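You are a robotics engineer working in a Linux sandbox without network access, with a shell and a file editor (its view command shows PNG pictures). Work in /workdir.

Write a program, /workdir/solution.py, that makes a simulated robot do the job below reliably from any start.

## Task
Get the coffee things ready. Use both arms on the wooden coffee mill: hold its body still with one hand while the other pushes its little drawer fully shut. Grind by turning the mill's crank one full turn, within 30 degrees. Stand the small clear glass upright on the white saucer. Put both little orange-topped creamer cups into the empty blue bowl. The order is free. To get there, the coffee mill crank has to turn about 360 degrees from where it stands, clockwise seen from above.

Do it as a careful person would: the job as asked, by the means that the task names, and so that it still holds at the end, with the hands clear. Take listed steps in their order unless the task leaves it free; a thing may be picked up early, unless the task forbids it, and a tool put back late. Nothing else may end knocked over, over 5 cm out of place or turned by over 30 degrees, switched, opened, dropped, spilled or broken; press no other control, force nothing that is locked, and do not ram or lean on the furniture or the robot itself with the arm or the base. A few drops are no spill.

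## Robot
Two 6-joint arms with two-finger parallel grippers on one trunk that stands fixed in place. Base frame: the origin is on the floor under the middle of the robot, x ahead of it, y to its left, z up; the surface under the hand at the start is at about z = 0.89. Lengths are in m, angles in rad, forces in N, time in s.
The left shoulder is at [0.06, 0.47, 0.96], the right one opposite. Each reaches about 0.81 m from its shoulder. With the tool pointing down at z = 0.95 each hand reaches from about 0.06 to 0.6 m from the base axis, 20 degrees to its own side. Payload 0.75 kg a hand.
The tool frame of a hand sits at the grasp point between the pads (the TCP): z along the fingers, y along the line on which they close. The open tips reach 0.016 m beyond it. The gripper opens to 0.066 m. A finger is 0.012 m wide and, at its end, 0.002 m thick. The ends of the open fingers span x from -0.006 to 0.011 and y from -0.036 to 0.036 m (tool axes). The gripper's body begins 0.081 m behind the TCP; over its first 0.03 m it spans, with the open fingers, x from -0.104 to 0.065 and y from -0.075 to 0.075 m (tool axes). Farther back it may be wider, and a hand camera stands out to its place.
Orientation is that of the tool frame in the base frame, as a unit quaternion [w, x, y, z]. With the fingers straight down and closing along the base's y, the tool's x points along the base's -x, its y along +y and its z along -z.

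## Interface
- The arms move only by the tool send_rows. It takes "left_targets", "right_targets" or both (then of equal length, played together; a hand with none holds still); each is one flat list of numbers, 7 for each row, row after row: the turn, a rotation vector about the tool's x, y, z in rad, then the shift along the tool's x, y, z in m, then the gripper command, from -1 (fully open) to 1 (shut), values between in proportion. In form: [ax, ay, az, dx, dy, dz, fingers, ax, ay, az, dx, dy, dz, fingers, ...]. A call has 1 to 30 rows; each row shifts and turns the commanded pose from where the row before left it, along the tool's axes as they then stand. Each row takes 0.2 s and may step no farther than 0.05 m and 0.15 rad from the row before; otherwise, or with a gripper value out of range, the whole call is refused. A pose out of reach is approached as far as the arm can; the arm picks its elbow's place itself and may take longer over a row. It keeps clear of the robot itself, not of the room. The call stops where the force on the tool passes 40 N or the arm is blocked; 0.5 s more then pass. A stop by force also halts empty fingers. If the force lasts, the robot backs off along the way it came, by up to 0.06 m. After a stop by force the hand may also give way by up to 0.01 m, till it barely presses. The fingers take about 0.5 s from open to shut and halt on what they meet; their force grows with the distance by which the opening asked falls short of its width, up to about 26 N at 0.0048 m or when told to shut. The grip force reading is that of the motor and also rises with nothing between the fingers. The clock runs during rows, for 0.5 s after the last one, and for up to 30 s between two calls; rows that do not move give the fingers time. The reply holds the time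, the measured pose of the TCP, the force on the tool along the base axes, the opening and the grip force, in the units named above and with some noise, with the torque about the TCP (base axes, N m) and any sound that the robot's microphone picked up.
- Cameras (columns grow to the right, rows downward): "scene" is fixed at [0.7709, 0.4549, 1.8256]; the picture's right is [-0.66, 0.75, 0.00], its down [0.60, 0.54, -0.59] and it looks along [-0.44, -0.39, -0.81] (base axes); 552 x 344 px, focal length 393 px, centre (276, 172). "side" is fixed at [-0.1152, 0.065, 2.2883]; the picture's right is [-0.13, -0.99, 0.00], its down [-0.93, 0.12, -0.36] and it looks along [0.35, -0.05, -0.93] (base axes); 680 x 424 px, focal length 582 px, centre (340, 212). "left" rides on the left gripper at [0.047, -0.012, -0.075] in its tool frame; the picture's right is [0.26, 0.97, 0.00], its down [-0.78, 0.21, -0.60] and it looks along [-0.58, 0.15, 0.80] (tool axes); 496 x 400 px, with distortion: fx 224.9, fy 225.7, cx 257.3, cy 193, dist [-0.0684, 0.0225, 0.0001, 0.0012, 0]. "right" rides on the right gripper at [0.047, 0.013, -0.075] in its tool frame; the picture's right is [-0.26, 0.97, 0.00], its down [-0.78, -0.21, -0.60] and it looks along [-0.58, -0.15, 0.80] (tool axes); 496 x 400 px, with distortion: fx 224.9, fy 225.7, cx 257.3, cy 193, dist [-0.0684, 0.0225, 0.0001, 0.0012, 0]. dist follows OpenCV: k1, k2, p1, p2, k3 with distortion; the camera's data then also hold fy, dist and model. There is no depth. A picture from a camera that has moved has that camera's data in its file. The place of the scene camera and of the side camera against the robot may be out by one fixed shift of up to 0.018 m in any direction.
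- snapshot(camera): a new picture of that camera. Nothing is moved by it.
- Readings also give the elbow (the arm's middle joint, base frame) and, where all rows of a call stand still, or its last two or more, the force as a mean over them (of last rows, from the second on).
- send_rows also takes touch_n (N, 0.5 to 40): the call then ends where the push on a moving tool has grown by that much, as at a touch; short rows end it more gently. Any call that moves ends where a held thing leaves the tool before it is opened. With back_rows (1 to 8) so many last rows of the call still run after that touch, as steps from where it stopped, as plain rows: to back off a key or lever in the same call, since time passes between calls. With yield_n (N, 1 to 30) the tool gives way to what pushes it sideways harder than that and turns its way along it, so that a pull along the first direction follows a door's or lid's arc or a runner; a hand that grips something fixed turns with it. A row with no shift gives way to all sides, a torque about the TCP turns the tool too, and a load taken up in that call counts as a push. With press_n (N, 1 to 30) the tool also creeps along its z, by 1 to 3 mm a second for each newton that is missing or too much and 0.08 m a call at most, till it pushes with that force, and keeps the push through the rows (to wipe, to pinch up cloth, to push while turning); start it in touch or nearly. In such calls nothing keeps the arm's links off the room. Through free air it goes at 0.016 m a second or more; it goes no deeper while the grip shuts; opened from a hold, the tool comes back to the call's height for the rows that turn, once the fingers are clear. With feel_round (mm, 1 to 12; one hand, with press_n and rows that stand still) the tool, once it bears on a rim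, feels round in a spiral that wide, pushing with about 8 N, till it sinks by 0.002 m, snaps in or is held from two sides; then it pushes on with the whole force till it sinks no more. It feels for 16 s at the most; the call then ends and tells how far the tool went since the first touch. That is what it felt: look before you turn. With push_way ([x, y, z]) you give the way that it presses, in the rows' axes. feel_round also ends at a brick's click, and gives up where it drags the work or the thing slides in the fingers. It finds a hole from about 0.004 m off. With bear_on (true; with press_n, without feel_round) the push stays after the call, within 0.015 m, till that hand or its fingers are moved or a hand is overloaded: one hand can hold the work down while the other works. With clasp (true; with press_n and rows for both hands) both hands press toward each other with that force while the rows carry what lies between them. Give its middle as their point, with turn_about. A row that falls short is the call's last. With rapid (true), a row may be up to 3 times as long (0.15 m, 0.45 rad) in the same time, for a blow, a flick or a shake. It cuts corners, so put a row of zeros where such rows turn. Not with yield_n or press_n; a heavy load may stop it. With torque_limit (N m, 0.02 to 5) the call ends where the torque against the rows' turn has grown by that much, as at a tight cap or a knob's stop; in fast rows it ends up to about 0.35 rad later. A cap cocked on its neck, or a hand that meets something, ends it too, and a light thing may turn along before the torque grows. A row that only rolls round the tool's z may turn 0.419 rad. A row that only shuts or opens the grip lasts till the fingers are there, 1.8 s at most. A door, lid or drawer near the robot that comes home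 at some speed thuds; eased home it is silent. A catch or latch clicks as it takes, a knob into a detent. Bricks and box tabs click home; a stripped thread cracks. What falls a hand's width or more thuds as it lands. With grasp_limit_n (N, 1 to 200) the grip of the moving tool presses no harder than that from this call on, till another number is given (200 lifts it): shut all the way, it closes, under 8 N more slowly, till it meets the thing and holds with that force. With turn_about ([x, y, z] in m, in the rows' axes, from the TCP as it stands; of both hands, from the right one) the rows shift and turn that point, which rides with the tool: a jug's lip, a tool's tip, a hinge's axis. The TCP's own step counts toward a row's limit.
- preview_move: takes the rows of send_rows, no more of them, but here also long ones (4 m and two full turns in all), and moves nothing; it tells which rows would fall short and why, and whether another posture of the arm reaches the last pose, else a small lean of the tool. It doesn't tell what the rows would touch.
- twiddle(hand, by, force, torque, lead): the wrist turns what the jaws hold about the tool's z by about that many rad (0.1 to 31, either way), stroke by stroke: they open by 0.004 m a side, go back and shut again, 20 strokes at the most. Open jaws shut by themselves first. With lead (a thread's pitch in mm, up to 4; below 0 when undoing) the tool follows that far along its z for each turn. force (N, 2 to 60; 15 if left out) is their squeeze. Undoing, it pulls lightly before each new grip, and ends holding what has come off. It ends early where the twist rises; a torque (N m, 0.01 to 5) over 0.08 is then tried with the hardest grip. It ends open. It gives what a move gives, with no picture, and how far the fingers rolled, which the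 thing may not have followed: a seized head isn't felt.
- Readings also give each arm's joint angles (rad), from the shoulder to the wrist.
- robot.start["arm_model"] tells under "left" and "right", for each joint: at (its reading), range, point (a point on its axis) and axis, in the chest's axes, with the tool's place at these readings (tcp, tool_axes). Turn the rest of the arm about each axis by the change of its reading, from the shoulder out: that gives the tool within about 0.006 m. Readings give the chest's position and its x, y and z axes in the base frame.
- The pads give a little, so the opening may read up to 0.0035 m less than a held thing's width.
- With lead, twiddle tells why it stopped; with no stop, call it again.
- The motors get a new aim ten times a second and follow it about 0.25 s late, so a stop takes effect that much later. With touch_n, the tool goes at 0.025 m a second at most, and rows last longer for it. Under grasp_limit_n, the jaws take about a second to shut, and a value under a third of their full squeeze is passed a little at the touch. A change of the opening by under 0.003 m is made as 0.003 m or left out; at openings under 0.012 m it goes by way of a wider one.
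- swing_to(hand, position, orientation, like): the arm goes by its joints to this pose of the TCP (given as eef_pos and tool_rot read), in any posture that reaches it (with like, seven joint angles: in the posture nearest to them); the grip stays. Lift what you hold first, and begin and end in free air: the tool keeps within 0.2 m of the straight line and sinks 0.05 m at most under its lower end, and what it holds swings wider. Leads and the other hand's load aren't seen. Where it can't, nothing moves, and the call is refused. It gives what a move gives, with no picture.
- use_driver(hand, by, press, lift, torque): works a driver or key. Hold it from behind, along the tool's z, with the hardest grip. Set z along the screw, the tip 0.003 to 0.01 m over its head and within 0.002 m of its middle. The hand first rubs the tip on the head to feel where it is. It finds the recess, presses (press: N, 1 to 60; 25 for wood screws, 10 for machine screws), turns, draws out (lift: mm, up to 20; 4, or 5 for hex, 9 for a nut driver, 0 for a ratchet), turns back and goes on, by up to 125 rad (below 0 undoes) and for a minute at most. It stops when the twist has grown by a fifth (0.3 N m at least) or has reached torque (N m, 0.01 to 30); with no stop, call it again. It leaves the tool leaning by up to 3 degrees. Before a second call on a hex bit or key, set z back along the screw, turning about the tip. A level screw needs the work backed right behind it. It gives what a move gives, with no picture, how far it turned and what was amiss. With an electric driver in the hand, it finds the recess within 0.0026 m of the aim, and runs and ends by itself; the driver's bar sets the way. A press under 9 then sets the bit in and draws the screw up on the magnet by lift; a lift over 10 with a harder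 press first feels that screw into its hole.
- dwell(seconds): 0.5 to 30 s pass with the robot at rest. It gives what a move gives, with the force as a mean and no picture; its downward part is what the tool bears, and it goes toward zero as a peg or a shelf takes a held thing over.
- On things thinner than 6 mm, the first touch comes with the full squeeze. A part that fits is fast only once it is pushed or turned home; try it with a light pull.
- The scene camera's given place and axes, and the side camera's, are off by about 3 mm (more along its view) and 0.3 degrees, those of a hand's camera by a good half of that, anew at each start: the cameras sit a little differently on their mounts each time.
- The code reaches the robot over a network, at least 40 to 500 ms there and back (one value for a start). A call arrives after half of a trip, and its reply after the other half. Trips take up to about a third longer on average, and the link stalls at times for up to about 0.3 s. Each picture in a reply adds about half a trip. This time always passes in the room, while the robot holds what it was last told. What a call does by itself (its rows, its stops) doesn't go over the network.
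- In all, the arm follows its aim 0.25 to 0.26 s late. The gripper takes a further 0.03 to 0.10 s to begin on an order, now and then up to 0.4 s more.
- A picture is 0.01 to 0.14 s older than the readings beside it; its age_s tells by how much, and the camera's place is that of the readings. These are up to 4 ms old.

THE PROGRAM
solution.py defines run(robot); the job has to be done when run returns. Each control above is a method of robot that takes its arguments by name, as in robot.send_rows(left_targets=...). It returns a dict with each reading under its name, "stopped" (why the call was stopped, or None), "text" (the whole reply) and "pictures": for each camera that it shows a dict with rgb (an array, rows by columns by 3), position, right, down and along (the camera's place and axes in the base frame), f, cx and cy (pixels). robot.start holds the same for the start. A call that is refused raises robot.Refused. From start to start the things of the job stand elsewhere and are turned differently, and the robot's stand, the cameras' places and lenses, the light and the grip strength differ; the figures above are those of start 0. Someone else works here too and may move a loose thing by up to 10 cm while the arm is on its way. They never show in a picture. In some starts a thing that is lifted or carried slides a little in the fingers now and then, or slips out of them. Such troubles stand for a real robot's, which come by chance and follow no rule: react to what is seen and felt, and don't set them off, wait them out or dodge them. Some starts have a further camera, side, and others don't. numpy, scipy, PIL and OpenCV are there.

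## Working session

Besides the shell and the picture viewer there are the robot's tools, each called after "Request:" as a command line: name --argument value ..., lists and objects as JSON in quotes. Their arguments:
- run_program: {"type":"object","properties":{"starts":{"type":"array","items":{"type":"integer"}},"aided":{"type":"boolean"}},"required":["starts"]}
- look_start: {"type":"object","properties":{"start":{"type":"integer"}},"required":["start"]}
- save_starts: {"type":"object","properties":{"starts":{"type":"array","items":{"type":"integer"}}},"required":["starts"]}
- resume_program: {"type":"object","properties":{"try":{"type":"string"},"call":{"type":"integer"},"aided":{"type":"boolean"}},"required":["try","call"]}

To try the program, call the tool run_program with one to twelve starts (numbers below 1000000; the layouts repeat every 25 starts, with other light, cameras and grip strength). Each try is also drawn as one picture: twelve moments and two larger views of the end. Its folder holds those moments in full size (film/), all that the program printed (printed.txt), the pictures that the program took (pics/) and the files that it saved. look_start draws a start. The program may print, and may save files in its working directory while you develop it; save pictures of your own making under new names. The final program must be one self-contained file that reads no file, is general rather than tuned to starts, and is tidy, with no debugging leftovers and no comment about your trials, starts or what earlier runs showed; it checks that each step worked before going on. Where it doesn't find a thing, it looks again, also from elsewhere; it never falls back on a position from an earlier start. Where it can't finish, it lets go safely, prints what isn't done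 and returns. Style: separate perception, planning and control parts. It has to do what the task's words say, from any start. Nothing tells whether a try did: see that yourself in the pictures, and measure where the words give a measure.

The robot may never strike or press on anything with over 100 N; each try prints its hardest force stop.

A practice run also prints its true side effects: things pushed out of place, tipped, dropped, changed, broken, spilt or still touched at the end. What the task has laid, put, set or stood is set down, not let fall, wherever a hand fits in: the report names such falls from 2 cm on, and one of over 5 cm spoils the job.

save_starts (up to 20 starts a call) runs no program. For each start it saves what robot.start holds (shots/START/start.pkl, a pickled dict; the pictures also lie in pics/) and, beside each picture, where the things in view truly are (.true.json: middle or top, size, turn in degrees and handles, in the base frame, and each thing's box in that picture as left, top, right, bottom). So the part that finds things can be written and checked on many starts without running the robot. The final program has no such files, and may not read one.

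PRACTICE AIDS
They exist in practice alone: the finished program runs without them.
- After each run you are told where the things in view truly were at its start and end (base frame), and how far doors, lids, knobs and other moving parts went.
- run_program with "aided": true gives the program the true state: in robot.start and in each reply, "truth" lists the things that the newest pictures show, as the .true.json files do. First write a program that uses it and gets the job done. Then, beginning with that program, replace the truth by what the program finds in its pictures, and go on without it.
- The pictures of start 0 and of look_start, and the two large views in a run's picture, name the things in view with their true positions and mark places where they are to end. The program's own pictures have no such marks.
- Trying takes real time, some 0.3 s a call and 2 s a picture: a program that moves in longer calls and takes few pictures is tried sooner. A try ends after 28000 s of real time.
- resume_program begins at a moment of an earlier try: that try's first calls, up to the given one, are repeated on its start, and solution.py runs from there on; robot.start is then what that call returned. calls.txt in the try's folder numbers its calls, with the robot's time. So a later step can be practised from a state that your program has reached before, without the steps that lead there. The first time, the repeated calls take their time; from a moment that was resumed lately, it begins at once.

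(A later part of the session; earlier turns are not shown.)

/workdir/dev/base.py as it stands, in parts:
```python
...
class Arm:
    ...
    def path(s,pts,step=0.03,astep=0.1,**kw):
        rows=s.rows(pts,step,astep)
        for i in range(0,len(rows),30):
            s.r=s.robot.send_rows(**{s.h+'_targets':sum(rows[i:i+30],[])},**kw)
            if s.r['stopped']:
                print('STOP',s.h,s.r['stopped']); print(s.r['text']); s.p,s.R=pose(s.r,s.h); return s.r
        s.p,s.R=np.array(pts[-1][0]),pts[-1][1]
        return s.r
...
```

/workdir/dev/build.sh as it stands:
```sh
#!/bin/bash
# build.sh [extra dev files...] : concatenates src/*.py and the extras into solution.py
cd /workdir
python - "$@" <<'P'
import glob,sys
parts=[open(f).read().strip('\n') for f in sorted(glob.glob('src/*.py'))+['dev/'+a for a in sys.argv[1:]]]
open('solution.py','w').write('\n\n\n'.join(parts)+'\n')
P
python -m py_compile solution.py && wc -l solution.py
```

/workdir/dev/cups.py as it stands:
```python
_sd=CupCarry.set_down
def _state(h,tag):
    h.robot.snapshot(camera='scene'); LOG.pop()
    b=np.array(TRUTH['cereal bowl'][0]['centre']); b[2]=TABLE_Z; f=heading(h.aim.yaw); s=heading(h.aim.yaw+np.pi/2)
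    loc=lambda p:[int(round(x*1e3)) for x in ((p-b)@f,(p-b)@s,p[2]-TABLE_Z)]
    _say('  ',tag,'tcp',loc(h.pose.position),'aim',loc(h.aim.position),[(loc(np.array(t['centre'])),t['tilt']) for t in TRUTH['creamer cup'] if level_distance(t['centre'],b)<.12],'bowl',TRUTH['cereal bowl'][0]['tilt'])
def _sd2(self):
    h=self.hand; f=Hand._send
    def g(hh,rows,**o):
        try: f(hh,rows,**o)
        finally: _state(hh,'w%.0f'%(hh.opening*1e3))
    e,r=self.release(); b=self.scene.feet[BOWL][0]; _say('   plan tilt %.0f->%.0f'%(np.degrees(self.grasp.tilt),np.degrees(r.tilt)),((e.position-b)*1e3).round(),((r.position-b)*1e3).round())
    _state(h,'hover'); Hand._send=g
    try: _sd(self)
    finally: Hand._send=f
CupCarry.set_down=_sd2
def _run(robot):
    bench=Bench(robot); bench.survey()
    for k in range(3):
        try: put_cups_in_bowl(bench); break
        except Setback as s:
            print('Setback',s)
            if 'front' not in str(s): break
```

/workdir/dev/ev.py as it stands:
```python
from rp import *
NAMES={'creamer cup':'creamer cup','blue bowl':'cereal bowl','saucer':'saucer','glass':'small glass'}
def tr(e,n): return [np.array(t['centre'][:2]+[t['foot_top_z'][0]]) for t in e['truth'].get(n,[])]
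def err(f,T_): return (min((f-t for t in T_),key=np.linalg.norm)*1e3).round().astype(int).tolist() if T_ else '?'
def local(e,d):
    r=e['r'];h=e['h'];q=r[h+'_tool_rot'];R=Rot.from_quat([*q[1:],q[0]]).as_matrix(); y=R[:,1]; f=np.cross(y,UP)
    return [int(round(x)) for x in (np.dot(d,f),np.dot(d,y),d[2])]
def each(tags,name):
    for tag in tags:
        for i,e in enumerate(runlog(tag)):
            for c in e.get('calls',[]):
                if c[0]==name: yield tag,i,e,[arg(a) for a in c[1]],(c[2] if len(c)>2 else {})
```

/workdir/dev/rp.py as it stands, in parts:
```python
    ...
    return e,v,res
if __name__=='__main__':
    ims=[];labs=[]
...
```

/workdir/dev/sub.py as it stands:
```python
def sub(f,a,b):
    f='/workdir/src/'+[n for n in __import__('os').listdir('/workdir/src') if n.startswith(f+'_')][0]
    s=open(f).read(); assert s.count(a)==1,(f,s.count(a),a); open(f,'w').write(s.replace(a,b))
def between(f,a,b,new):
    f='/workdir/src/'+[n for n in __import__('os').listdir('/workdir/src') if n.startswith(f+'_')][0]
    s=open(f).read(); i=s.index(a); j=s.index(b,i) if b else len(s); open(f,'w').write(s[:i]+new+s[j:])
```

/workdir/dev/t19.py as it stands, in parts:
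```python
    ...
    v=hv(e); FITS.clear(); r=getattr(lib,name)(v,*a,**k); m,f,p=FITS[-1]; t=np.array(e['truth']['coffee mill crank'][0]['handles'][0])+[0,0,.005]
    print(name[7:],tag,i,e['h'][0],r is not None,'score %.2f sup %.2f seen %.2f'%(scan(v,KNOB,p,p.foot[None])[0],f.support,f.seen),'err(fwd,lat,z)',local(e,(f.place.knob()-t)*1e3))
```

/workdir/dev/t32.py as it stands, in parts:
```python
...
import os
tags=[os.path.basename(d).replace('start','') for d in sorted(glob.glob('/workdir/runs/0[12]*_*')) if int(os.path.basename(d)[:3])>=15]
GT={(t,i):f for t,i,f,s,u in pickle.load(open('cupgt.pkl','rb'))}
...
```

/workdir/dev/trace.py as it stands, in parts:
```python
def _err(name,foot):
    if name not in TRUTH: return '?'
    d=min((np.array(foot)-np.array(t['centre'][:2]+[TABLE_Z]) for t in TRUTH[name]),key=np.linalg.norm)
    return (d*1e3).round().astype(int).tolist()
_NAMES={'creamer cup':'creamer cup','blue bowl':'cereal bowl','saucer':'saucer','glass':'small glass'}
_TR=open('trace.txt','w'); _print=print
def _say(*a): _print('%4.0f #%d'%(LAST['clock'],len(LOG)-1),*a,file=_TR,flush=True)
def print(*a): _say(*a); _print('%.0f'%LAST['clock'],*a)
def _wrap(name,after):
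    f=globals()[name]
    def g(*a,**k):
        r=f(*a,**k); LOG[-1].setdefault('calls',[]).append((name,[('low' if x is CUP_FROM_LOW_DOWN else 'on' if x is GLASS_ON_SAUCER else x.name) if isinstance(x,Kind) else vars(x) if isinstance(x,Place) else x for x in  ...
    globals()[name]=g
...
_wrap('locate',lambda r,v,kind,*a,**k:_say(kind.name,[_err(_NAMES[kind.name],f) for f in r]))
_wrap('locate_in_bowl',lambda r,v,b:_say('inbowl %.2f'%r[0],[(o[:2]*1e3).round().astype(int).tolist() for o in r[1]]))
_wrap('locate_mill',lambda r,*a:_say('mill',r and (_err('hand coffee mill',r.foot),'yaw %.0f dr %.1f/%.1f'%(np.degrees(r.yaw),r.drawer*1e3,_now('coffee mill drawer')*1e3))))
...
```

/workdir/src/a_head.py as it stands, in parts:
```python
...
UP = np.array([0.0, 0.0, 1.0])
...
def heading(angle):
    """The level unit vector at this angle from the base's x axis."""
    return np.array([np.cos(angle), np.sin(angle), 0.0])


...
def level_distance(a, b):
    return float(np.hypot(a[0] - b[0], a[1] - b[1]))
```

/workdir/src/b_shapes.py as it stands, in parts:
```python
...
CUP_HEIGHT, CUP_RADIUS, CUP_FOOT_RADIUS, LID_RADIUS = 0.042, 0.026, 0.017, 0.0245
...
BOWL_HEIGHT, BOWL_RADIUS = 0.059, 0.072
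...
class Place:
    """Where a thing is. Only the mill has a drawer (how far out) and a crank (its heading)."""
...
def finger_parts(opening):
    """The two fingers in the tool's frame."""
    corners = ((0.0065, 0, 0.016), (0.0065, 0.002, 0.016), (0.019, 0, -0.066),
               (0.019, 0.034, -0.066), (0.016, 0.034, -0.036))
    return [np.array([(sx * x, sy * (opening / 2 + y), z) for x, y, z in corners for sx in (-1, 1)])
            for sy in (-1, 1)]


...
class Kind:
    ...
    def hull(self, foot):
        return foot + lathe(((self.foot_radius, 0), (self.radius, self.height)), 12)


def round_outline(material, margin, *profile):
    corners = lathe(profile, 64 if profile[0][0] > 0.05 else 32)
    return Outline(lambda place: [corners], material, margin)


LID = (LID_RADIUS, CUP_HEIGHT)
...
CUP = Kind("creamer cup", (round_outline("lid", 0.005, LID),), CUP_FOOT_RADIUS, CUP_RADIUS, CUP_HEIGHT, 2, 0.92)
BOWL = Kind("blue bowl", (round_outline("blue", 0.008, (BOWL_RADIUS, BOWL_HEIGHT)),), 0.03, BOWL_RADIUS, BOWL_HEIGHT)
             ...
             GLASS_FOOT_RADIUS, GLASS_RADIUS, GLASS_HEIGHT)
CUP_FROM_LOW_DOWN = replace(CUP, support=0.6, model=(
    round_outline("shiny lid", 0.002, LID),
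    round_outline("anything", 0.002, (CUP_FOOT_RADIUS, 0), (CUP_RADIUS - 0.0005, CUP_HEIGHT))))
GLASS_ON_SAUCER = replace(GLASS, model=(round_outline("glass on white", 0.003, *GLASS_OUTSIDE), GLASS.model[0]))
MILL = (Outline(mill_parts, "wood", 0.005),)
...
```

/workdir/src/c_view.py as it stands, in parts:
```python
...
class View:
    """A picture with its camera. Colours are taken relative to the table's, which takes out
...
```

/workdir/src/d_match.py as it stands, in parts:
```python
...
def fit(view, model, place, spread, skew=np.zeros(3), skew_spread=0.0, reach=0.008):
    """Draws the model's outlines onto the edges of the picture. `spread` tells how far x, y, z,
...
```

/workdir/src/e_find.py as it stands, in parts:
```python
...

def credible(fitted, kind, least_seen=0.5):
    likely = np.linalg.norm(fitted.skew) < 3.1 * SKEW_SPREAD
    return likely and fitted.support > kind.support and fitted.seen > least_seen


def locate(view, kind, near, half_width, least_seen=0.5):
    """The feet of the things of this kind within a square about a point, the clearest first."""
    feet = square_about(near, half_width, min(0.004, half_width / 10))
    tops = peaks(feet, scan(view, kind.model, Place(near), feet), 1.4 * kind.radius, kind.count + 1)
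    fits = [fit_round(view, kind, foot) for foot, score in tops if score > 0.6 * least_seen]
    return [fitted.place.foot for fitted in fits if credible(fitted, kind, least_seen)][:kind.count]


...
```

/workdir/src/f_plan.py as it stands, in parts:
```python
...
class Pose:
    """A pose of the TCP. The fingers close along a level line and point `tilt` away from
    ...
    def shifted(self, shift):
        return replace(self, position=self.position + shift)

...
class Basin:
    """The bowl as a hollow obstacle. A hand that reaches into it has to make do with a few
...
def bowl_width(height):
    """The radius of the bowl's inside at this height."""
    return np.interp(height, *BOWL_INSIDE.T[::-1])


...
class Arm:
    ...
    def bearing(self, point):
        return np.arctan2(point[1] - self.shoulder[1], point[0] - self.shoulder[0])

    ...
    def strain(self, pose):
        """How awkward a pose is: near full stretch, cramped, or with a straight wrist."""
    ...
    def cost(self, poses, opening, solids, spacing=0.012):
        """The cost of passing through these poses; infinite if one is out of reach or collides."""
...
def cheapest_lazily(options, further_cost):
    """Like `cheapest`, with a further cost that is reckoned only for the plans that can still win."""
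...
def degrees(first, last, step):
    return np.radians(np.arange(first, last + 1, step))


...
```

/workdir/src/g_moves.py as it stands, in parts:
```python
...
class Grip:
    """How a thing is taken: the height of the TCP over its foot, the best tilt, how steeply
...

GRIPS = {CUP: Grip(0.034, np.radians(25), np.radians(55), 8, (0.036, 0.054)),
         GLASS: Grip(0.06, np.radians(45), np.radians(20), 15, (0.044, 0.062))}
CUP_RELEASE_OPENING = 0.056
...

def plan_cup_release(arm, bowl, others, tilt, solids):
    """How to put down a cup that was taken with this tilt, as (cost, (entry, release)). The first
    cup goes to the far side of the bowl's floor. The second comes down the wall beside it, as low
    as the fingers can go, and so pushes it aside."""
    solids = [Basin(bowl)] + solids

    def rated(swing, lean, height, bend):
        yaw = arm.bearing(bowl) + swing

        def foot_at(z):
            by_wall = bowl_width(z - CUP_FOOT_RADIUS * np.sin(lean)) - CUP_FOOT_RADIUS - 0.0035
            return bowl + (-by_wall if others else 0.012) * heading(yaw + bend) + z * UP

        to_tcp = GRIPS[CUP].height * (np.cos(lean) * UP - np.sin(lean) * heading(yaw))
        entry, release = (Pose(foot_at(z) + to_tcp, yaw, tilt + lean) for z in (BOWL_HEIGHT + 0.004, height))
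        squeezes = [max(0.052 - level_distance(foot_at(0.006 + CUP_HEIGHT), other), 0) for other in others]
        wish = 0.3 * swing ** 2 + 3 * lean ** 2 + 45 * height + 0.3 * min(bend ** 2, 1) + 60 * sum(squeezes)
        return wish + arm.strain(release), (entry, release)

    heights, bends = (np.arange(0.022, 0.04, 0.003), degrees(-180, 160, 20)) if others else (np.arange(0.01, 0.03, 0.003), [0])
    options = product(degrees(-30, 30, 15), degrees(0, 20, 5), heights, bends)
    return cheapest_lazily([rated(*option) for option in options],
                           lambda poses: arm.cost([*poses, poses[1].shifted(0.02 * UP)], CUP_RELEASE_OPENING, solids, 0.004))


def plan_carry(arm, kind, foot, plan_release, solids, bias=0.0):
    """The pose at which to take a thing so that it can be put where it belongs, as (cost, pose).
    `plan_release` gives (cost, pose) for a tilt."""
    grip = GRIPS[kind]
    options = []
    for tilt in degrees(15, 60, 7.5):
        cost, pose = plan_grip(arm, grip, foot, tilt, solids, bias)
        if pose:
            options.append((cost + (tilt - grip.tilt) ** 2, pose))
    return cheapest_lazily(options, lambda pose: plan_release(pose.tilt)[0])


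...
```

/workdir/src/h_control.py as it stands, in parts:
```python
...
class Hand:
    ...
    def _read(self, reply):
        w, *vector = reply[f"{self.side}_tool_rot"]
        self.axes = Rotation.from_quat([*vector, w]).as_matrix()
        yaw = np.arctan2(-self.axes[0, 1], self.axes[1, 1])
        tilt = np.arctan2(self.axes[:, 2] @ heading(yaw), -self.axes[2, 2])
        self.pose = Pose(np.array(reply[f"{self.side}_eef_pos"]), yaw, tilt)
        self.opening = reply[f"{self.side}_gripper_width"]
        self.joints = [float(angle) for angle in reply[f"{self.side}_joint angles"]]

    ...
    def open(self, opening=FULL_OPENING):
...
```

```bash
cd /workdir/dev; python - <<'E'
from sub import *
between('b','CUP_FROM_LOW_DOWN = ','GLASS_ON_SAUCER = ','''CUP_FROM_LOW_DOWN = replace(CUP, support=0.65, model=(
    round_outline("shiny lid", 0.002, LID),
    round_outline("anything", 0.002, LID),
    round_outline("anything", 0.002, (CUP_FOOT_RADIUS, 0), (CUP_RADIUS - 0.0005, CUP_HEIGHT))))
''')
s=open('trace.py').read()
s=s.replace("_wrap('locate_in_bowl'","_wrap('locate_ahead',lambda r,v,kind,*a,**k:_say('ahead',kind.name,r is not None and _err(_NAMES[kind.name],r)))\n_wrap('locate_in_bowl'")
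open('trace.py','w').write(s)
E
cat > t33.py <<'E'
# residual of cup-foot-to-bowl offset at hover
from ev import *
import os
tags=[os.path.basename(d).replace('start','') for d in sorted(glob.glob('/workdir/runs/0[12]*_*')) if int(os.path.basename(d)[:3])>=16]
def hovers():
  for tag,i,e,a,k in each(tags,'locate'):
    if a[0] is not BOWL or k.get('least_seen')!=.2: continue
    r=e['r'];h=e['h'];q=r[h+'_tool_rot'];R=Rot.from_quat([*q[1:],q[0]]).as_matrix();p=np.array(r[h+'_eef_pos'])
    cups=[t for t in e['truth']['creamer cup'] if np.linalg.norm(np.array(t['centre'])-p)<.045]
    if not cups: continue
    b=e['truth']['cereal bowl'][0]; tb=np.array(b['centre'][:2]+[.89])
    hidden=finger_parts(r[h+'_gripper_width'])+[CUP.hull(-.034*UP)@R]
    yield tag,i,e,a[1],p,R,cups[0],tb,hidden
if __name__=='__main__':
  out={}
  for tag,i,e,near,p,R,cup,tb,hidden in hovers():
    v=View(e['pic'],p,[x@R.T+p for x in hidden]); line=[]
    t=np.radians(cup['tilt']); f=np.cross(R[:,1],UP)
    model=p-.013*(np.cos(t)*UP-np.sin(t)*f)
    r0=locate(v,BOWL,near,.12,least_seen=.2)
    if not r0: print(tag,i,'none'); continue
    for name,sz,sk in (('z6',.006,.04),('z15',.015,.04),('z15 sk0',.015,1e-4),('z15 sk.02',.015,.02)):
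        ft=fit(v,BOWL.model,Place(np.append(r0[0][:2],.89)),[.03,.03,sz,0,0,0],skew_spread=sk,reach=.012)
        res=(np.array(cup['centre'])-tb)-(model-ft.place.foot); res=local(e,res*1e3); out.setdefault(name,[]).append(res); line.append(res)
    print(tag,i,'tilt',cup['tilt'],'seen %.2f'%ft.seen,line)
  for k,x in out.items(): print(k,np.mean(x,0),np.std(x,0))
E
python t33.py
```

```text
016_0 6 tilt 6 seen 0.64 [[3, 1, 1], [3, 0, 1], [3, -1, 1], [3, 0, 1]]
016_0 11 tilt 0 seen 0.61 [[1, 0, -1], [1, 0, -1], [1, -1, -1], [1, 0, -1]]
016_3 6 tilt 12 seen 0.61 [[-1, -3, -2], [-1, -3, -2], [1, -1, 0], [-1, -3, -1]]
016_3 11 tilt 12 seen 0.61 [[1, -3, 1], [1, -3, 1], [3, -2, 0], [1, -3, 1]]
016_6 6 tilt 6 seen 0.60 [[-2, 3, 0], [-2, 3, 0], [-2, 3, 0], [-2, 3, 0]]
016_6 11 tilt 5 seen 0.81 [[0, 4, -1], [1, 4, -1], [1, 4, -1], [1, 4, -1]]
016_9 6 tilt 15 seen 0.65 [[0, 1, -2], [0, 1, -2], [0, 0, -2], [0, 1, -2]]
016_9 11 tilt 19 seen 0.66 [[-3, 2, 0], [-3, 2, 0], [-4, 0, 1], [-3, 2, 0]]
017_11 11 tilt 15 seen 0.58 [[-3, 5, -2], [-3, 5, -2], [-6, -3, -2], [-3, 4, -2]]
017_11 16 tilt 15 seen 0.54 [[-2, 8, 2], [-2, 8, 2], [-6, -4, 0], [-3, 7, 2]]
017_23 6 tilt 22 seen 0.50 [[0, 1, -2], [0, 0, -2], [-1, -2, -6], [0, 0, -2]]
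017_23 14 tilt 14 seen 0.76 [[-2, 0, -4], [-3, 1, -4], [-4, -2, -4], [-3, 0, -4]]
017_23 19 tilt 5 seen 0.66 [[-1, -2, -2], [-1, -2, -2], [-5, -4, 4], [-1, -2, -3]]
017_3 6 tilt 12 seen 0.59 [[-1, -3, -2], [-1, -3, -2], [1, 0, 0], [-1, -2, -2]]
017_3 11 tilt 4 seen 0.67 [[-3, -3, -6], [-3, -4, -6], [-1, -2, -6], [-3, -3, -6]]
017_7 10 tilt 17 seen 0.49 [[2, -1, 0], [2, -1, 0], [7, 4, -2], [2, -1, 0]]
017_7 16 tilt 11 seen 0.43 [[-1, -1, 0], [0, -2, 0], [-31, -15, 12], [-1, -2, 0]]
018_1 6 tilt 5 seen 0.63 [[-1, -1, -2], [-1, -1, -2], [-1, 0, -2], [-1, -1, -2]]
018_1 11 tilt 0 seen 0.55 [[0, 1, -4], [0, 1, -4], [0, 1, -3], [0, 1, -4]]
018_10 10 tilt 15 seen 0.77 [[-1, 2, -4], [-1, 2, -4], [-1, 1, -4], [-1, 2, -4]]
018_10 15 tilt 6 seen 0.70 [[-2, 3, 1], [-2, 3, 1], [-2, 2, 1], [-2, 2, 1]]
018_11 9 tilt 12 seen 0.67 [[-3, 1, -3], [-3, 0, -3], [-2, -1, -3], [-3, 1, -3]]
018_11 14 tilt 12 seen 0.68 [[-2, 0, 0], [-2, 0, 0], [0, -1, -1], [-2, 0, 0]]
018_13 6 tilt 6 seen 0.64 [[1, -2, -4], [1, -1, -4], [-2, 0, -1], [0, -1, -4]]
018_13 11 tilt 0 seen 0.56 [[-1, 0, -3], [-1, 0, -3], [-2, 2, -2], [-2, 0, -3]]
018_2 6 tilt 0 seen 0.61 [[-1, -2, -3], [-1, -2, -3], [-1, 1, -2], [-1, -1, -3]]
018_2 11 tilt 1 seen 0.55 [[-1, -1, -3], [-1, -1, -3], [-2, 2, -1], [-2, 0, -2]]
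018_23 6 tilt 28 seen 0.50 [[-6, -2, 1], [-6, -2, 1], [-10, -4, -4], [-9, -1, 0]]
018_23 11 tilt 15 seen 0.65 [[-2, -2, -3], [-2, -2, -3], [-5, -5, 0], [-2, -2, -3]]
018_5 6 tilt 0 seen 0.61 [[0, 2, -1], [0, 2, -1], [-1, 2, -1], [0, 2, -1]]
018_5 11 tilt 1 seen 0.56 [[3, 2, 0], [3, 3, 0], [2, 2, 0], [3, 3, 0]]
018_7 6 tilt 16 seen 0.42 [[-1, -3, -4], [-1, -3, -4], [4, 4, -7], [-1, -3, -4]]
018_7 11 tilt 16 seen 0.43 [[-1, -2, -1], [-1, -2, -1], [4, 5, -3], [0, -2, -1]]
019_17 8 tilt 15 seen 0.62 [[-2, -1, -4], [-2, -1, -4], [0, 1, -4], [-2, -1, -4]]
019_17 15 tilt 10 seen 0.67 [[0, 0, -3], [-1, 0, -3], [0, 1, -3], [-1, 0, -3]]
019_22 8 tilt 14 seen 0.54 [[2, 2, 0], [2, 2, 0], [2, 2, 0], [2, 2, 0]]
019_22 15 tilt 10 seen 0.59 [[0, 0, -1], [0, 0, -1], [0, 0, 0], [0, 0, -1]]
019_23 8 tilt 22 seen 0.52 [[-1, 0, -3], [-1, 0, -3], [-2, -3, -7], [-1, 0, -3]]
019_23 9 tilt 22 seen 0.50 [[-23, -16, 14], [-23, -16, 14], [2, -6, -8], [0, 0, -4]]
019_23 23 tilt 10 seen 0.62 [[-1, -2, 0], [0, -2, 0], [-3, -3, -2], [-1, -2, 0]]
019_7 8 tilt 16 seen 0.54 [[0, -3, 0], [0, -3, 0], [3, 3, -1], [0, -3, 0]]
019_7 15 tilt 11 seen 0.56 [[-1, -3, -1], [-1, -3, -1], [-1, 0, -1], [-1, -3, -1]]
019_9 8 tilt 15 seen 0.63 [[-2, 2, -2], [-2, 2, -2], [-2, 0, -2], [-2, 2, -2]]
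020_16 8 tilt 12 seen 0.66 [[2, -3, -2], [2, -3, -2], [2, 0, -2], [2, -3, -2]]
020_16 15 tilt 4 seen 0.79 [[2, -3, -6], [2, -3, -6], [0, -3, -3], [2, -3, -6]]
020_17 8 tilt 15 seen 0.62 [[1, -1, -2], [1, -1, -2], [2, 1, -2], [1, -1, -2]]
020_17 15 tilt 1 seen 0.63 [[-1, -1, -1], [-1, -1, -1], [0, 0, -2], [-1, -1, -1]]
020_23 15 tilt 22 seen 0.53 [[-1, 0, -6], [-1, 0, -6], [-2, -3, -10], [-1, 0, -6]]
020_23 16 tilt 22 seen 0.51 [[-1, 0, -6], [-1, 0, -6], [-2, -5, -10], [-1, 0, -6]]
020_23 23 tilt 11 seen 0.68 [[1, -1, -1], [1, -1, -1], [-2, -3, -2], [1, -1, -1]]
020_3 8 tilt 16 seen 0.64 [[-1, -2, -6], [-1, -2, -6], [1, 0, -4], [-1, -2, -6]]
020_3 15 tilt 4 seen 0.79 [[0, -2, -5], [0, -2, -5], [3, -1, -6], [0, -2, -5]]
020_6 8 tilt 15 seen 0.63 [[-1, 2, -5], [1, 3, -4], [-1, 3, -5], [-1, 2, -5]]
020_6 15 tilt 5 seen 0.71 [[0, 3, -3], [0, 3, -3], [0, 3, -3], [0, 3, -3]]
020_7 14 tilt 16 seen 0.54 [[3, -2, -1], [3, -2, -1], [7, 4, -2], [3, -2, -1]]
020_7 21 tilt 7 seen 0.57 [[2, -3, -1], [2, -3, -1], [2, 0, -1], [2, -3, -1]]
020_9 8 tilt 14 seen 0.65 [[-3, 2, -3], [-3, 2, -3], [-3, 0, -3], [-3, 2, -3]]
z6 [-0.9649 -0.4737 -1.7719] [3.4026 3.1069 2.9081]
z15 [-0.9123 -0.4912 -1.7544] [3.4299 3.1463 2.8915]
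z15 sk0 [-0.9825 -0.4211 -2.1404] [5.     3.1896 3.2468]
z15 sk.02 [-0.6842 -0.193  -2.0877] [1.9571 2.1638 2.0025]
```

```bash
cd /workdir/dev; python rp.py 3 1.1 20_16:8,15 20_23:15,23 20_7:21 20_3:15 > /dev/null
```

```text
(no output)
```

View /workdir/dev/m.png

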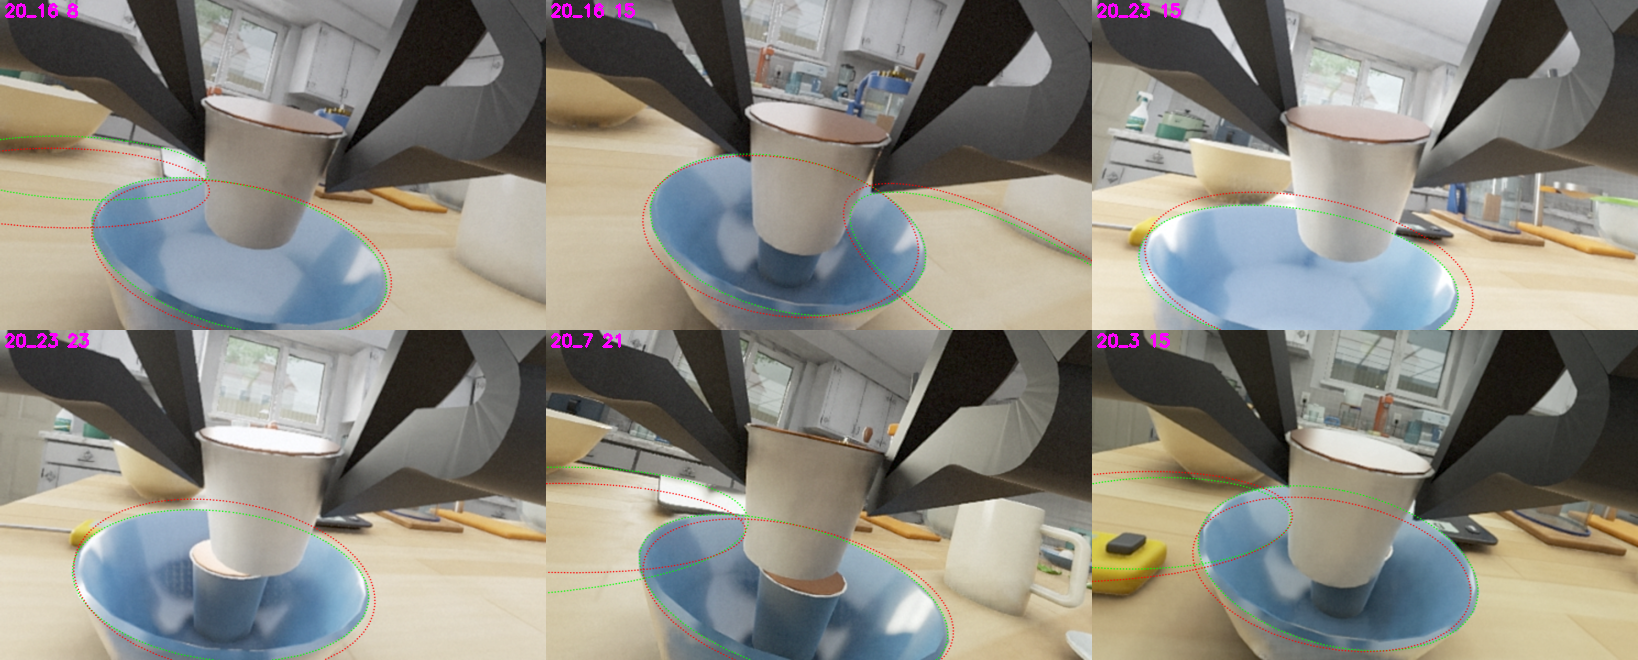

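```bash
cd /workdir/dev; python - <<'E'
from sub import *
between('g','def plan_cup_release','def plan_carry','''def plan_cup_release(arm, bowl, others, tilt, solids):
    """How to put down a cup that was taken with this tilt, as (cost, (entry, release)). The first
    cup goes to the far side of the bowl's floor. The second comes down the wall beside it, as low
    as the fingers can go, and so pushes it aside."""
    solids = [Basin(bowl)] + solids

    def rated(swing, lean, height, bend):
        yaw = arm.bearing(bowl) + swing

        def foot_at(z):
            by_wall = bowl_width(z - CUP_FOOT_RADIUS * np.sin(lean)) - CUP_FOOT_RADIUS - 0.0025
            return bowl + (-by_wall if others else min(by_wall, 0.016)) * heading(yaw + bend) + z * UP

        to_tcp = GRIPS[CUP].height * (np.cos(lean) * UP - np.sin(lean) * heading(yaw))
        entry, release = (Pose(foot_at(z) + to_tcp, yaw, tilt + lean) for z in (BOWL_HEIGHT, height))
        squeezes = [max(0.052 - level_distance(foot_at(0.006 + CUP_HEIGHT), other), 0) for other in others]
        wish = 0.3 * swing ** 2 + 3 * lean ** 2 + 45 * height + 0.3 * min(bend ** 2, 1) + 60 * sum(squeezes)
        return wish + arm.strain(release), (entry, release)

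    heights, bends = (np.arange(0.022, 0.04, 0.003), degrees(-180, 160, 20)) if others else (np.arange(0.01, 0.03, 0.003), [0])
    options = product(degrees(-30, 30, 15), degrees(0, 20, 5), heights, bends)
    return cheapest_lazily([rated(*option) for option in options],
                           lambda poses: arm.cost([*poses, poses[1].shifted(0.02 * UP)], CUP_RELEASE_OPENING, solids, 0.004))


''')
sub('g','GRIPS = {CUP: Grip(0.034,','GRIPS = {CUP: Grip(0.034,')
E
cat t15.py | head -40; python t15.py "(7,11,16,23,0,2)" c
```

```text
from lib import *
dg=lambda a:int(round(np.degrees(wrap(a))))
for i in (eval(sys.argv[1]) if len(sys.argv)>1 else range(25)):
    s,th=load(i); L,R=Arm(s,'left'),Arm(s,'right'); t0=time.time()
    m=Place(T(th,'hand coffee mill')[0],np.radians(120),.06,np.radians(210)); bowl=T(th,'cereal bowl')[0]; sau=T(th,'saucer')[0]; gl=T(th,'small glass')[0]; cups=T(th,'creamer cup')
    st=lambda a,p:'%.3f'%np.linalg.norm(a.to_wrist(p))
    M=mill_solids(m)+crank_solids(m); out='%2d '%i; others=[]
    for k,c in enumerate(cups):
        base=[TABLE,pillar(GLASS,gl),pillar(SAUCER,sau)]+M+([pillar(CUP,cups[1])] if k==0 else [])
        rel=lambda t:plan_cup_release(L,bowl,others,t,base)
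        cost,p=plan_carry(L,CUP,c,rel,base+[pillar(BOWL,bowl)])
        if p is None: out+='cup NONE '; continue
        c2,(e,q)=rel(p.tilt); d=q.position-bowl
        out+='cup %.1f t%d>%d y%d off %.0f z%.0f gap%.0f %s| '%(cost,dg(p.tilt),dg(q.tilt),dg(p.yaw-L.bearing(c)),d@heading(q.yaw)*1e3,d[2]*1e3,1e3*min(L.gaps(u,hand_points(.056,.004),[Basin(bowl)])[0] for u in (e,q,q.shifted(.02*UP)))/8,st(L,q)); others=[bowl+.012*heading(q.yaw)]
    if len(sys.argv)>2: print(out,'%.1fs'%(time.time()-t0)); continue
    base=[TABLE,pillar(BOWL,bowl)]+M
    cost,p=plan_carry(R,GLASS,gl,lambda t:plan_grip(R,GRIPS[GLASS],sau+.007*UP,t,base),base+[pillar(SAUCER,sau)])
    out+='glass %.1f '%cost+('t%d y%d %s| '%(dg(p.tilt),dg(p.yaw-R.bearing(gl)),st(R,p)) if p else '')
    base=[TABLE,pillar(BOWL,bowl),pillar(GLASS,gl),pillar(SAUCER,sau)]
    cost,p=plan_hold(R,m,base+M); out+='hold %.1f '%cost+('t%d y%d %s| '%(dg(p.tilt),dg(p.yaw),st(R,p)) if p else '')
    cost,p=plan_push(L,m,base+crank_solids(m)); out+='push %.1f '%cost+('%d t%d %s'%(dg(p[0]),dg(p[1]),st(L,push_pose(m,0,*p))) if p else '')
    print(out,'%.1fs'%(time.time()-t0))
 7 cup 3.1 t45>65 y-30 off 4 z60 gap1 0.575| cup 1.9 t52>57 y-30 off -31 z65 gap2 0.557|  4.5s
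11 cup 3.0 t45>65 y0 off 4 z60 gap1 0.577| cup 1.9 t52>57 y-30 off -31 z65 gap2 0.558|  4.5s
16 cup 1.9 t38>57 y0 off 4 z57 gap2 0.566| cup 1.7 t45>45 y-30 off -27 z62 gap3 0.569|  5.3s
23 cup 2.4 t38>57 y-15 off 4 z57 gap2 0.581| cup 1.8 t52>52 y-30 off -29 z65 gap4 0.562|  4.9s
 0 cup 0.5 t22>22 y0 off 15 z44 gap8 0.541| cup 1.0 t22>22 y0 off -23 z56 gap5 0.509|  4.0s
 2 cup 0.5 t22>22 y0 off 15 z44 gap8 0.541| cup 1.0 t22>22 y0 off -23 z56 gap5 0.508|  3.9s
```

```bash
cd /workdir/dev; python - <<'E'
from sub import *
sub('g','degrees(0, 20, 5), heights','degrees(0, 15, 5), heights')
E
python t15.py "(3,6,7,9,11,16,17,22,23,24)" c; cd ..; dev/build.sh hook.py trace.py cups.py
```

```text
 3 cup 2.6 t45>60 y-30 off 7 z61 gap1 0.577| cup 1.7 t45>50 y15 off -31 z65 gap3 0.565|  4.0s
 6 cup 2.1 t45>60 y15 off 7 z61 gap1 0.568| cup 1.7 t45>50 y-30 off -31 z65 gap3 0.555|  4.3s
 7 cup 3.2 t45>60 y-30 off 7 z61 gap1 0.588| cup 1.9 t52>57 y-30 off -31 z65 gap2 0.557|  3.7s
 9 cup 1.7 t38>52 y0 off 7 z55 gap3 0.575| cup 1.5 t45>45 y-15 off -27 z62 gap3 0.563|  4.3s
11 cup 3.3 t45>60 y0 off 7 z61 gap1 0.590| cup 1.9 t52>57 y-30 off -31 z65 gap2 0.558|  3.7s
16 cup 2.2 t38>52 y0 off 7 z55 gap3 0.581| cup 1.7 t45>45 y-30 off -27 z62 gap3 0.569|  4.5s
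17 cup 2.9 t45>60 y-15 off 7 z61 gap1 0.584| cup 1.8 t52>52 y-30 off -29 z65 gap4 0.567|  4.3s
22 cup 3.0 t45>60 y-45 off 7 z61 gap1 0.584| cup 2.0 t52>52 y-45 off -29 z65 gap4 0.567|  4.2s
23 cup 2.6 t45>60 y-30 off 7 z61 gap1 0.578| cup 1.8 t52>52 y-30 off -29 z65 gap4 0.562|  4.1s
24 cup 1.6 t38>52 y-45 off 7 z55 gap3 0.569| cup 1.5 t45>45 y-30 off -27 z62 gap3 0.558|  4.5s
1906 solution.py
```

Request:
run_program --starts '[32,36,41,34,48,47]' --aided true

```text
start 32: the program ran to its end; ended at 119 s after 78 calls; force stops 0; side effects: none; picture: runs/021_start32/film.png
truly, at the start (base frame, m): hand coffee mill middle [0.402, -0.1, 0.981], turned -150.0 degrees; coffee mill drawer middle [0.368, -0.041, 0.924], slid to 0.06 (shut 0.0, open 0.08); coffee mill crank middle [0.352, -0.129, 1.103], turned to -0.0 degrees (shut 0.0, open 360.0); small glass middle [0.33, -0.38, 0.935], turned 171.0 degrees; saucer middle [0.502, -0.3, 0.902], turned -90.0 degrees; creamer cup middle [0.332, 0.246, 0.911], turned 109.0 degrees; cereal bowl middle [0.628, -0.015, 0.92], turned 15.0 degrees; creamer cup middle [0.288, 0.104, 0.911], turned 8.0 degrees; basting brush middle [0.565, -0.586, 0.897], turned 90.0 degrees; coffee mill hopper middle [0.402, -0.1, 1.011], turned 90.0 degrees; cream jug middle [0.646, -0.35, 0.955], turned -90.0 degrees
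truly, at the end (base frame, m): hand coffee mill middle [0.402, -0.1, 0.981], turned -150.0 degrees; coffee mill drawer middle [0.368, -0.041, 0.924], slid to 0.06 (shut 0.0, open 0.08); coffee mill crank middle [0.352, -0.129, 1.103], turned to -0.0 degrees (shut 0.0, open 360.0); small glass middle [0.33, -0.38, 0.935], turned 171.0 degrees; saucer middle [0.502, -0.3, 0.902], turned -90.0 degrees; creamer cup middle [0.603, 0.002, 0.929], turned 135.0 degrees; cereal bowl middle [0.627, -0.015, 0.92], turned 14.0 degrees; creamer cup middle [0.637, -0.027, 0.918], turned -30.0 degrees; basting brush middle [0.565, -0.586, 0.897], turned 90.0 degrees; coffee mill hopper middle [0.402, -0.1, 1.011], turned 90.0 degrees; cream jug middle [0.646, -0.35, 0.955], turned -90.0 degrees
truly, parts that move: coffee mill drawer slides from 0 (shut) to 80 (open) mm: 60 at the start, 60 to 60 on the way, 60 at the end; coffee mill crank turns from 0 (shut) to 360 (open) degrees: -0 at the start, -0 to -0 on the way, -0 at the end; thermometer button slides from 0 (shut) to 4 (open) mm: -0 at the start, -0 to -0 on the way, -0 at the end

start 36: the program ran to its end; ended at 117 s after 80 calls; force stops 1, the hardest at 40 N; side effects: none; picture: runs/021_start36/film.png
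truly, at the start (base frame, m): hand coffee mill middle [0.549, -0.05, 0.981], turned -150.0 degrees; coffee mill drawer middle [0.515, 0.009, 0.924], slid to 0.06 (shut 0.0, open 0.08); coffee mill crank middle [0.499, -0.079, 1.103], turned to -0.0 degrees (shut 0.0, open 360.0); small glass middle [0.427, -0.251, 0.935], turned 56.0 degrees; saucer middle [0.626, -0.267, 0.902], turned 174.0 degrees; creamer cup middle [0.647, 0.324, 0.911], turned -63.0 degrees; cereal bowl middle [0.738, 0.152, 0.92], turned -178.0 degrees; creamer cup middle [0.405, 0.307, 0.911], turned -29.0 degrees; basting brush middle [0.565, -0.536, 0.897], turned 90.0 degrees; oil dish middle [0.565, -0.71, 0.908], turned 90.0 degrees
truly, at the end (base frame, m): hand coffee mill middle [0.549, -0.05, 0.981], turned -150.0 degrees; coffee mill drawer middle [0.515, 0.009, 0.924], slid to 0.06 (shut 0.0, open 0.08); coffee mill crank middle [0.499, -0.079, 1.103], turned to -0.0 degrees (shut 0.0, open 360.0); small glass middle [0.427, -0.251, 0.935], turned 56.0 degrees; saucer middle [0.626, -0.267, 0.902], turned 174.0 degrees; creamer cup middle [0.751, 0.144, 0.919], turned -69.0 degrees; cereal bowl middle [0.737, 0.154, 0.92], turned -174.0 degrees; creamer cup middle [0.711, 0.165, 0.93], turned -2.0 degrees; basting brush middle [0.565, -0.536, 0.897], turned 90.0 degrees; oil dish middle [0.565, -0.71, 0.908], turned 90.0 degrees
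truly, parts that move: coffee mill drawer slides from 0 (shut) to 80 (open) mm: 60 at the start, 60 to 60 on the way, 60 at the end; coffee mill crank turns from 0 (shut) to 360 (open) degrees: -0 at the start, -0 to -0 on the way, -0 at the end; thermometer button slides from 0 (shut) to 4 (open) mm: -0 at the start, -0 to -0 on the way, -0 at the end; kitchen scale tare button slides from 0 (shut) to 2 (open) mm: -0 at the start, -0 to -0 on the way, -0 at the end
41    !! stopped 25 stopped in row 3 (left hand): the force on the tool passed its limit at 40 N (the readings are from after the stop); the commanded pose is now the measured one

start 41: the program ran to its end; ended at 95 s after 81 calls; force stops 0; side effects: none; picture: runs/021_start41/film.png
truly, at the start (base frame, m): hand coffee mill middle [0.412, -0.05, 0.981], turned -150.0 degrees; coffee mill drawer middle [0.378, 0.009, 0.924], slid to 0.06 (shut 0.0, open 0.08); coffee mill crank middle [0.362, -0.079, 1.103], turned to -0.0 degrees (shut 0.0, open 360.0); small glass middle [0.313, -0.211, 0.935], turned -31.0 degrees; saucer middle [0.469, -0.274, 0.902], turned -114.0 degrees; creamer cup middle [0.386, 0.137, 0.911], turned 110.0 degrees; cereal bowl middle [0.66, 0.068, 0.92], turned -44.0 degrees; creamer cup middle [0.29, 0.141, 0.911], turned 70.0 degrees; basting brush middle [0.565, -0.536, 0.897], turned 90.0 degrees; oil dish middle [0.565, -0.71, 0.908], turned 90.0 degrees
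truly, at the end (base frame, m): hand coffee mill middle [0.412, -0.05, 0.981], turned -150.0 degrees; coffee mill drawer middle [0.378, 0.009, 0.924], slid to 0.06 (shut 0.0, open 0.08); coffee mill crank middle [0.362, -0.079, 1.103], turned to -0.0 degrees (shut 0.0, open 360.0); small glass middle [0.313, -0.211, 0.935], turned -31.0 degrees; saucer middle [0.469, -0.274, 0.902], turned -114.0 degrees; creamer cup middle [0.673, 0.057, 0.919], turned 118.0 degrees; cereal bowl middle [0.66, 0.069, 0.92], turned -44.0 degrees; creamer cup middle [0.638, 0.086, 0.928], turned 116.0 degrees; basting brush middle [0.565, -0.536, 0.897], turned 90.0 degrees; oil dish middle [0.565, -0.71, 0.908], turned 90.0 degrees
truly, parts that move: coffee mill drawer slides from 0 (shut) to 80 (open) mm: 60 at the start, 60 to 60 on the way, 60 at the end; coffee mill crank turns from 0 (shut) to 360 (open) degrees: -0 at the start, -0 to -0 on the way, -0 at the end; thermometer button slides from 0 (shut) to 4 (open) mm: -0 at the start, -0 to -0 on the way, -0 at the end; kitchen scale tare button slides from 0 (shut) to 2 (open) mm: -0 at the start, -0 to -0 on the way, -0 at the end

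start 34: the program ran to its end; ended at 105 s after 79 calls; force stops 0; side effects: none; picture: runs/021_start34/film.png
truly, at the start (base frame, m): hand coffee mill middle [0.582, -0.1, 0.981], turned -150.0 degrees; coffee mill drawer middle [0.548, -0.041, 0.924], slid to 0.06 (shut 0.0, open 0.08); coffee mill crank middle [0.532, -0.129, 1.103], turned to -0.0 degrees (shut 0.0, open 360.0); small glass middle [0.461, -0.257, 0.935], turned -9.0 degrees; saucer middle [0.64, -0.386, 0.902], turned 85.0 degrees; creamer cup middle [0.643, 0.271, 0.911], turned -86.0 degrees; cereal bowl middle [0.689, 0.128, 0.92], turned -129.0 degrees; creamer cup middle [0.462, 0.076, 0.911], turned -154.0 degrees; basting brush middle [0.615, -0.586, 0.897], turned 90.0 degrees
truly, at the end (base frame, m): hand coffee mill middle [0.582, -0.1, 0.981], turned -150.0 degrees; coffee mill drawer middle [0.548, -0.041, 0.924], slid to 0.06 (shut 0.0, open 0.08); coffee mill crank middle [0.532, -0.129, 1.103], turned to -0.0 degrees (shut 0.0, open 360.0); small glass middle [0.461, -0.257, 0.935], turned -9.0 degrees; saucer middle [0.64, -0.386, 0.902], turned 85.0 degrees; creamer cup middle [0.707, 0.122, 0.921], turned -87.0 degrees; cereal bowl middle [0.689, 0.128, 0.92], turned -129.0 degrees; creamer cup middle [0.67, 0.143, 0.926], turned -122.0 degrees; basting brush middle [0.615, -0.586, 0.897], turned 90.0 degrees
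truly, parts that move: coffee mill drawer slides from 0 (shut) to 80 (open) mm: 60 at the start, 60 to 60 on the way, 60 at the end; coffee mill crank turns from 0 (shut) to 360 (open) degrees: -0 at the start, -0 to -0 on the way, -0 at the end; thermometer button slides from 0 (shut) to 4 (open) mm: -0 at the start, -0 to -0 on the way, -0 at the end

start 48: the program ran to its end; ended at 98 s after 81 calls; force stops 0; side effects: none; picture: runs/021_start48/film.png
truly, at the start (base frame, m): hand coffee mill middle [0.508, -0.05, 0.981], turned -150.0 degrees; coffee mill drawer middle [0.474, 0.009, 0.924], slid to 0.06 (shut 0.0, open 0.08); coffee mill crank middle [0.458, -0.079, 1.103], turned to -0.0 degrees (shut 0.0, open 360.0); small glass middle [0.495, -0.306, 0.935], turned 90.0 degrees; saucer middle [0.608, -0.25, 0.902], turned -90.0 degrees; creamer cup middle [0.447, 0.304, 0.911], turned 57.0 degrees; cereal bowl middle [0.746, 0.2, 0.92], turned 12.0 degrees; creamer cup middle [0.459, 0.121, 0.911], turned -172.0 degrees
truly, at the end (base frame, m): hand coffee mill middle [0.508, -0.05, 0.981], turned -150.0 degrees; coffee mill drawer middle [0.474, 0.009, 0.924], slid to 0.06 (shut 0.0, open 0.08); coffee mill crank middle [0.458, -0.079, 1.103], turned to -0.0 degrees (shut 0.0, open 360.0); small glass middle [0.495, -0.306, 0.935], turned 90.0 degrees; saucer middle [0.608, -0.25, 0.902], turned -90.0 degrees; creamer cup middle [0.758, 0.197, 0.918], turned 82.0 degrees; cereal bowl middle [0.744, 0.202, 0.92], turned 18.0 degrees; creamer cup middle [0.72, 0.212, 0.93], turned -133.0 degrees
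truly, parts that move: coffee mill drawer slides from 0 (shut) to 80 (open) mm: 60 at the start, 60 to 60 on the way, 60 at the end; coffee mill crank turns from 0 (shut) to 360 (open) degrees: -0 at the start, -0 to -0 on the way, -0 at the end; thermometer button slides from 0 (shut) to 4 (open) mm: -0 at the start, -0 to -0 on the way, -0 at the end; kitchen scale tare button slides from 0 (shut) to 2 (open) mm: -0 at the start, -0 to -0 on the way, -0 at the end

start 47: the program ran to its end; ended at 99 s after 78 calls; force stops 0; side effects: none; picture: runs/021_start47/film.png
truly, at the start (base frame, m): hand coffee mill middle [0.532, 0.05, 0.981], turned -150.0 degrees; coffee mill drawer middle [0.498, 0.109, 0.924], slid to 0.06 (shut 0.0, open 0.08); coffee mill crank middle [0.482, 0.021, 1.103], turned to -0.0 degrees (shut 0.0, open 360.0); small glass middle [0.396, -0.156, 0.935], turned -156.0 degrees; saucer middle [0.599, -0.157, 0.902], turned -106.0 degrees; creamer cup middle [0.407, 0.413, 0.911], turned 66.0 degrees; cereal bowl middle [0.748, 0.189, 0.92], turned -28.0 degrees; creamer cup middle [0.305, 0.367, 0.911], turned 85.0 degrees; coffee mill hopper middle [0.532, 0.05, 1.011], turned 90.0 degrees; basting brush middle [0.565, -0.436, 0.897], turned 90.0 degrees; oil dish middle [0.565, -0.61, 0.908], turned 90.0 degrees
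truly, at the end (base frame, m): hand coffee mill middle [0.532, 0.05, 0.981], turned -150.0 degrees; coffee mill drawer middle [0.498, 0.109, 0.924], slid to 0.06 (shut 0.0, open 0.08); coffee mill crank middle [0.482, 0.021, 1.103], turned to -0.0 degrees (shut 0.0, open 360.0); small glass middle [0.396, -0.156, 0.935], turned -156.0 degrees; saucer middle [0.599, -0.157, 0.902], turned -106.0 degrees; creamer cup middle [0.763, 0.182, 0.918], turned 93.0 degrees; cereal bowl middle [0.747, 0.19, 0.92], turned -28.0 degrees; creamer cup middle [0.722, 0.202, 0.927], turned 39.0 degrees; basting brush middle [0.565, -0.436, 0.897], turned 90.0 degrees; oil dish middle [0.565, -0.61, 0.908], turned 90.0 degrees
truly, parts that move: coffee mill drawer slides from 0 (shut) to 80 (open) mm: 60 at the start, 60 to 60 on the way, 60 at the end; coffee mill crank turns from 0 (shut) to 360 (open) degrees: -0 at the start, -0 to -0 on the way, -0 at the end; kitchen scale tare button slides from 0 (shut) to 2 (open) mm: -0 at the start, -0 to -0 on the way, -0 at the end; thermometer button slides from 0 (shut) to 4 (open) mm: -0 at the start, -0 to -0 on the way, -0 at the end
```

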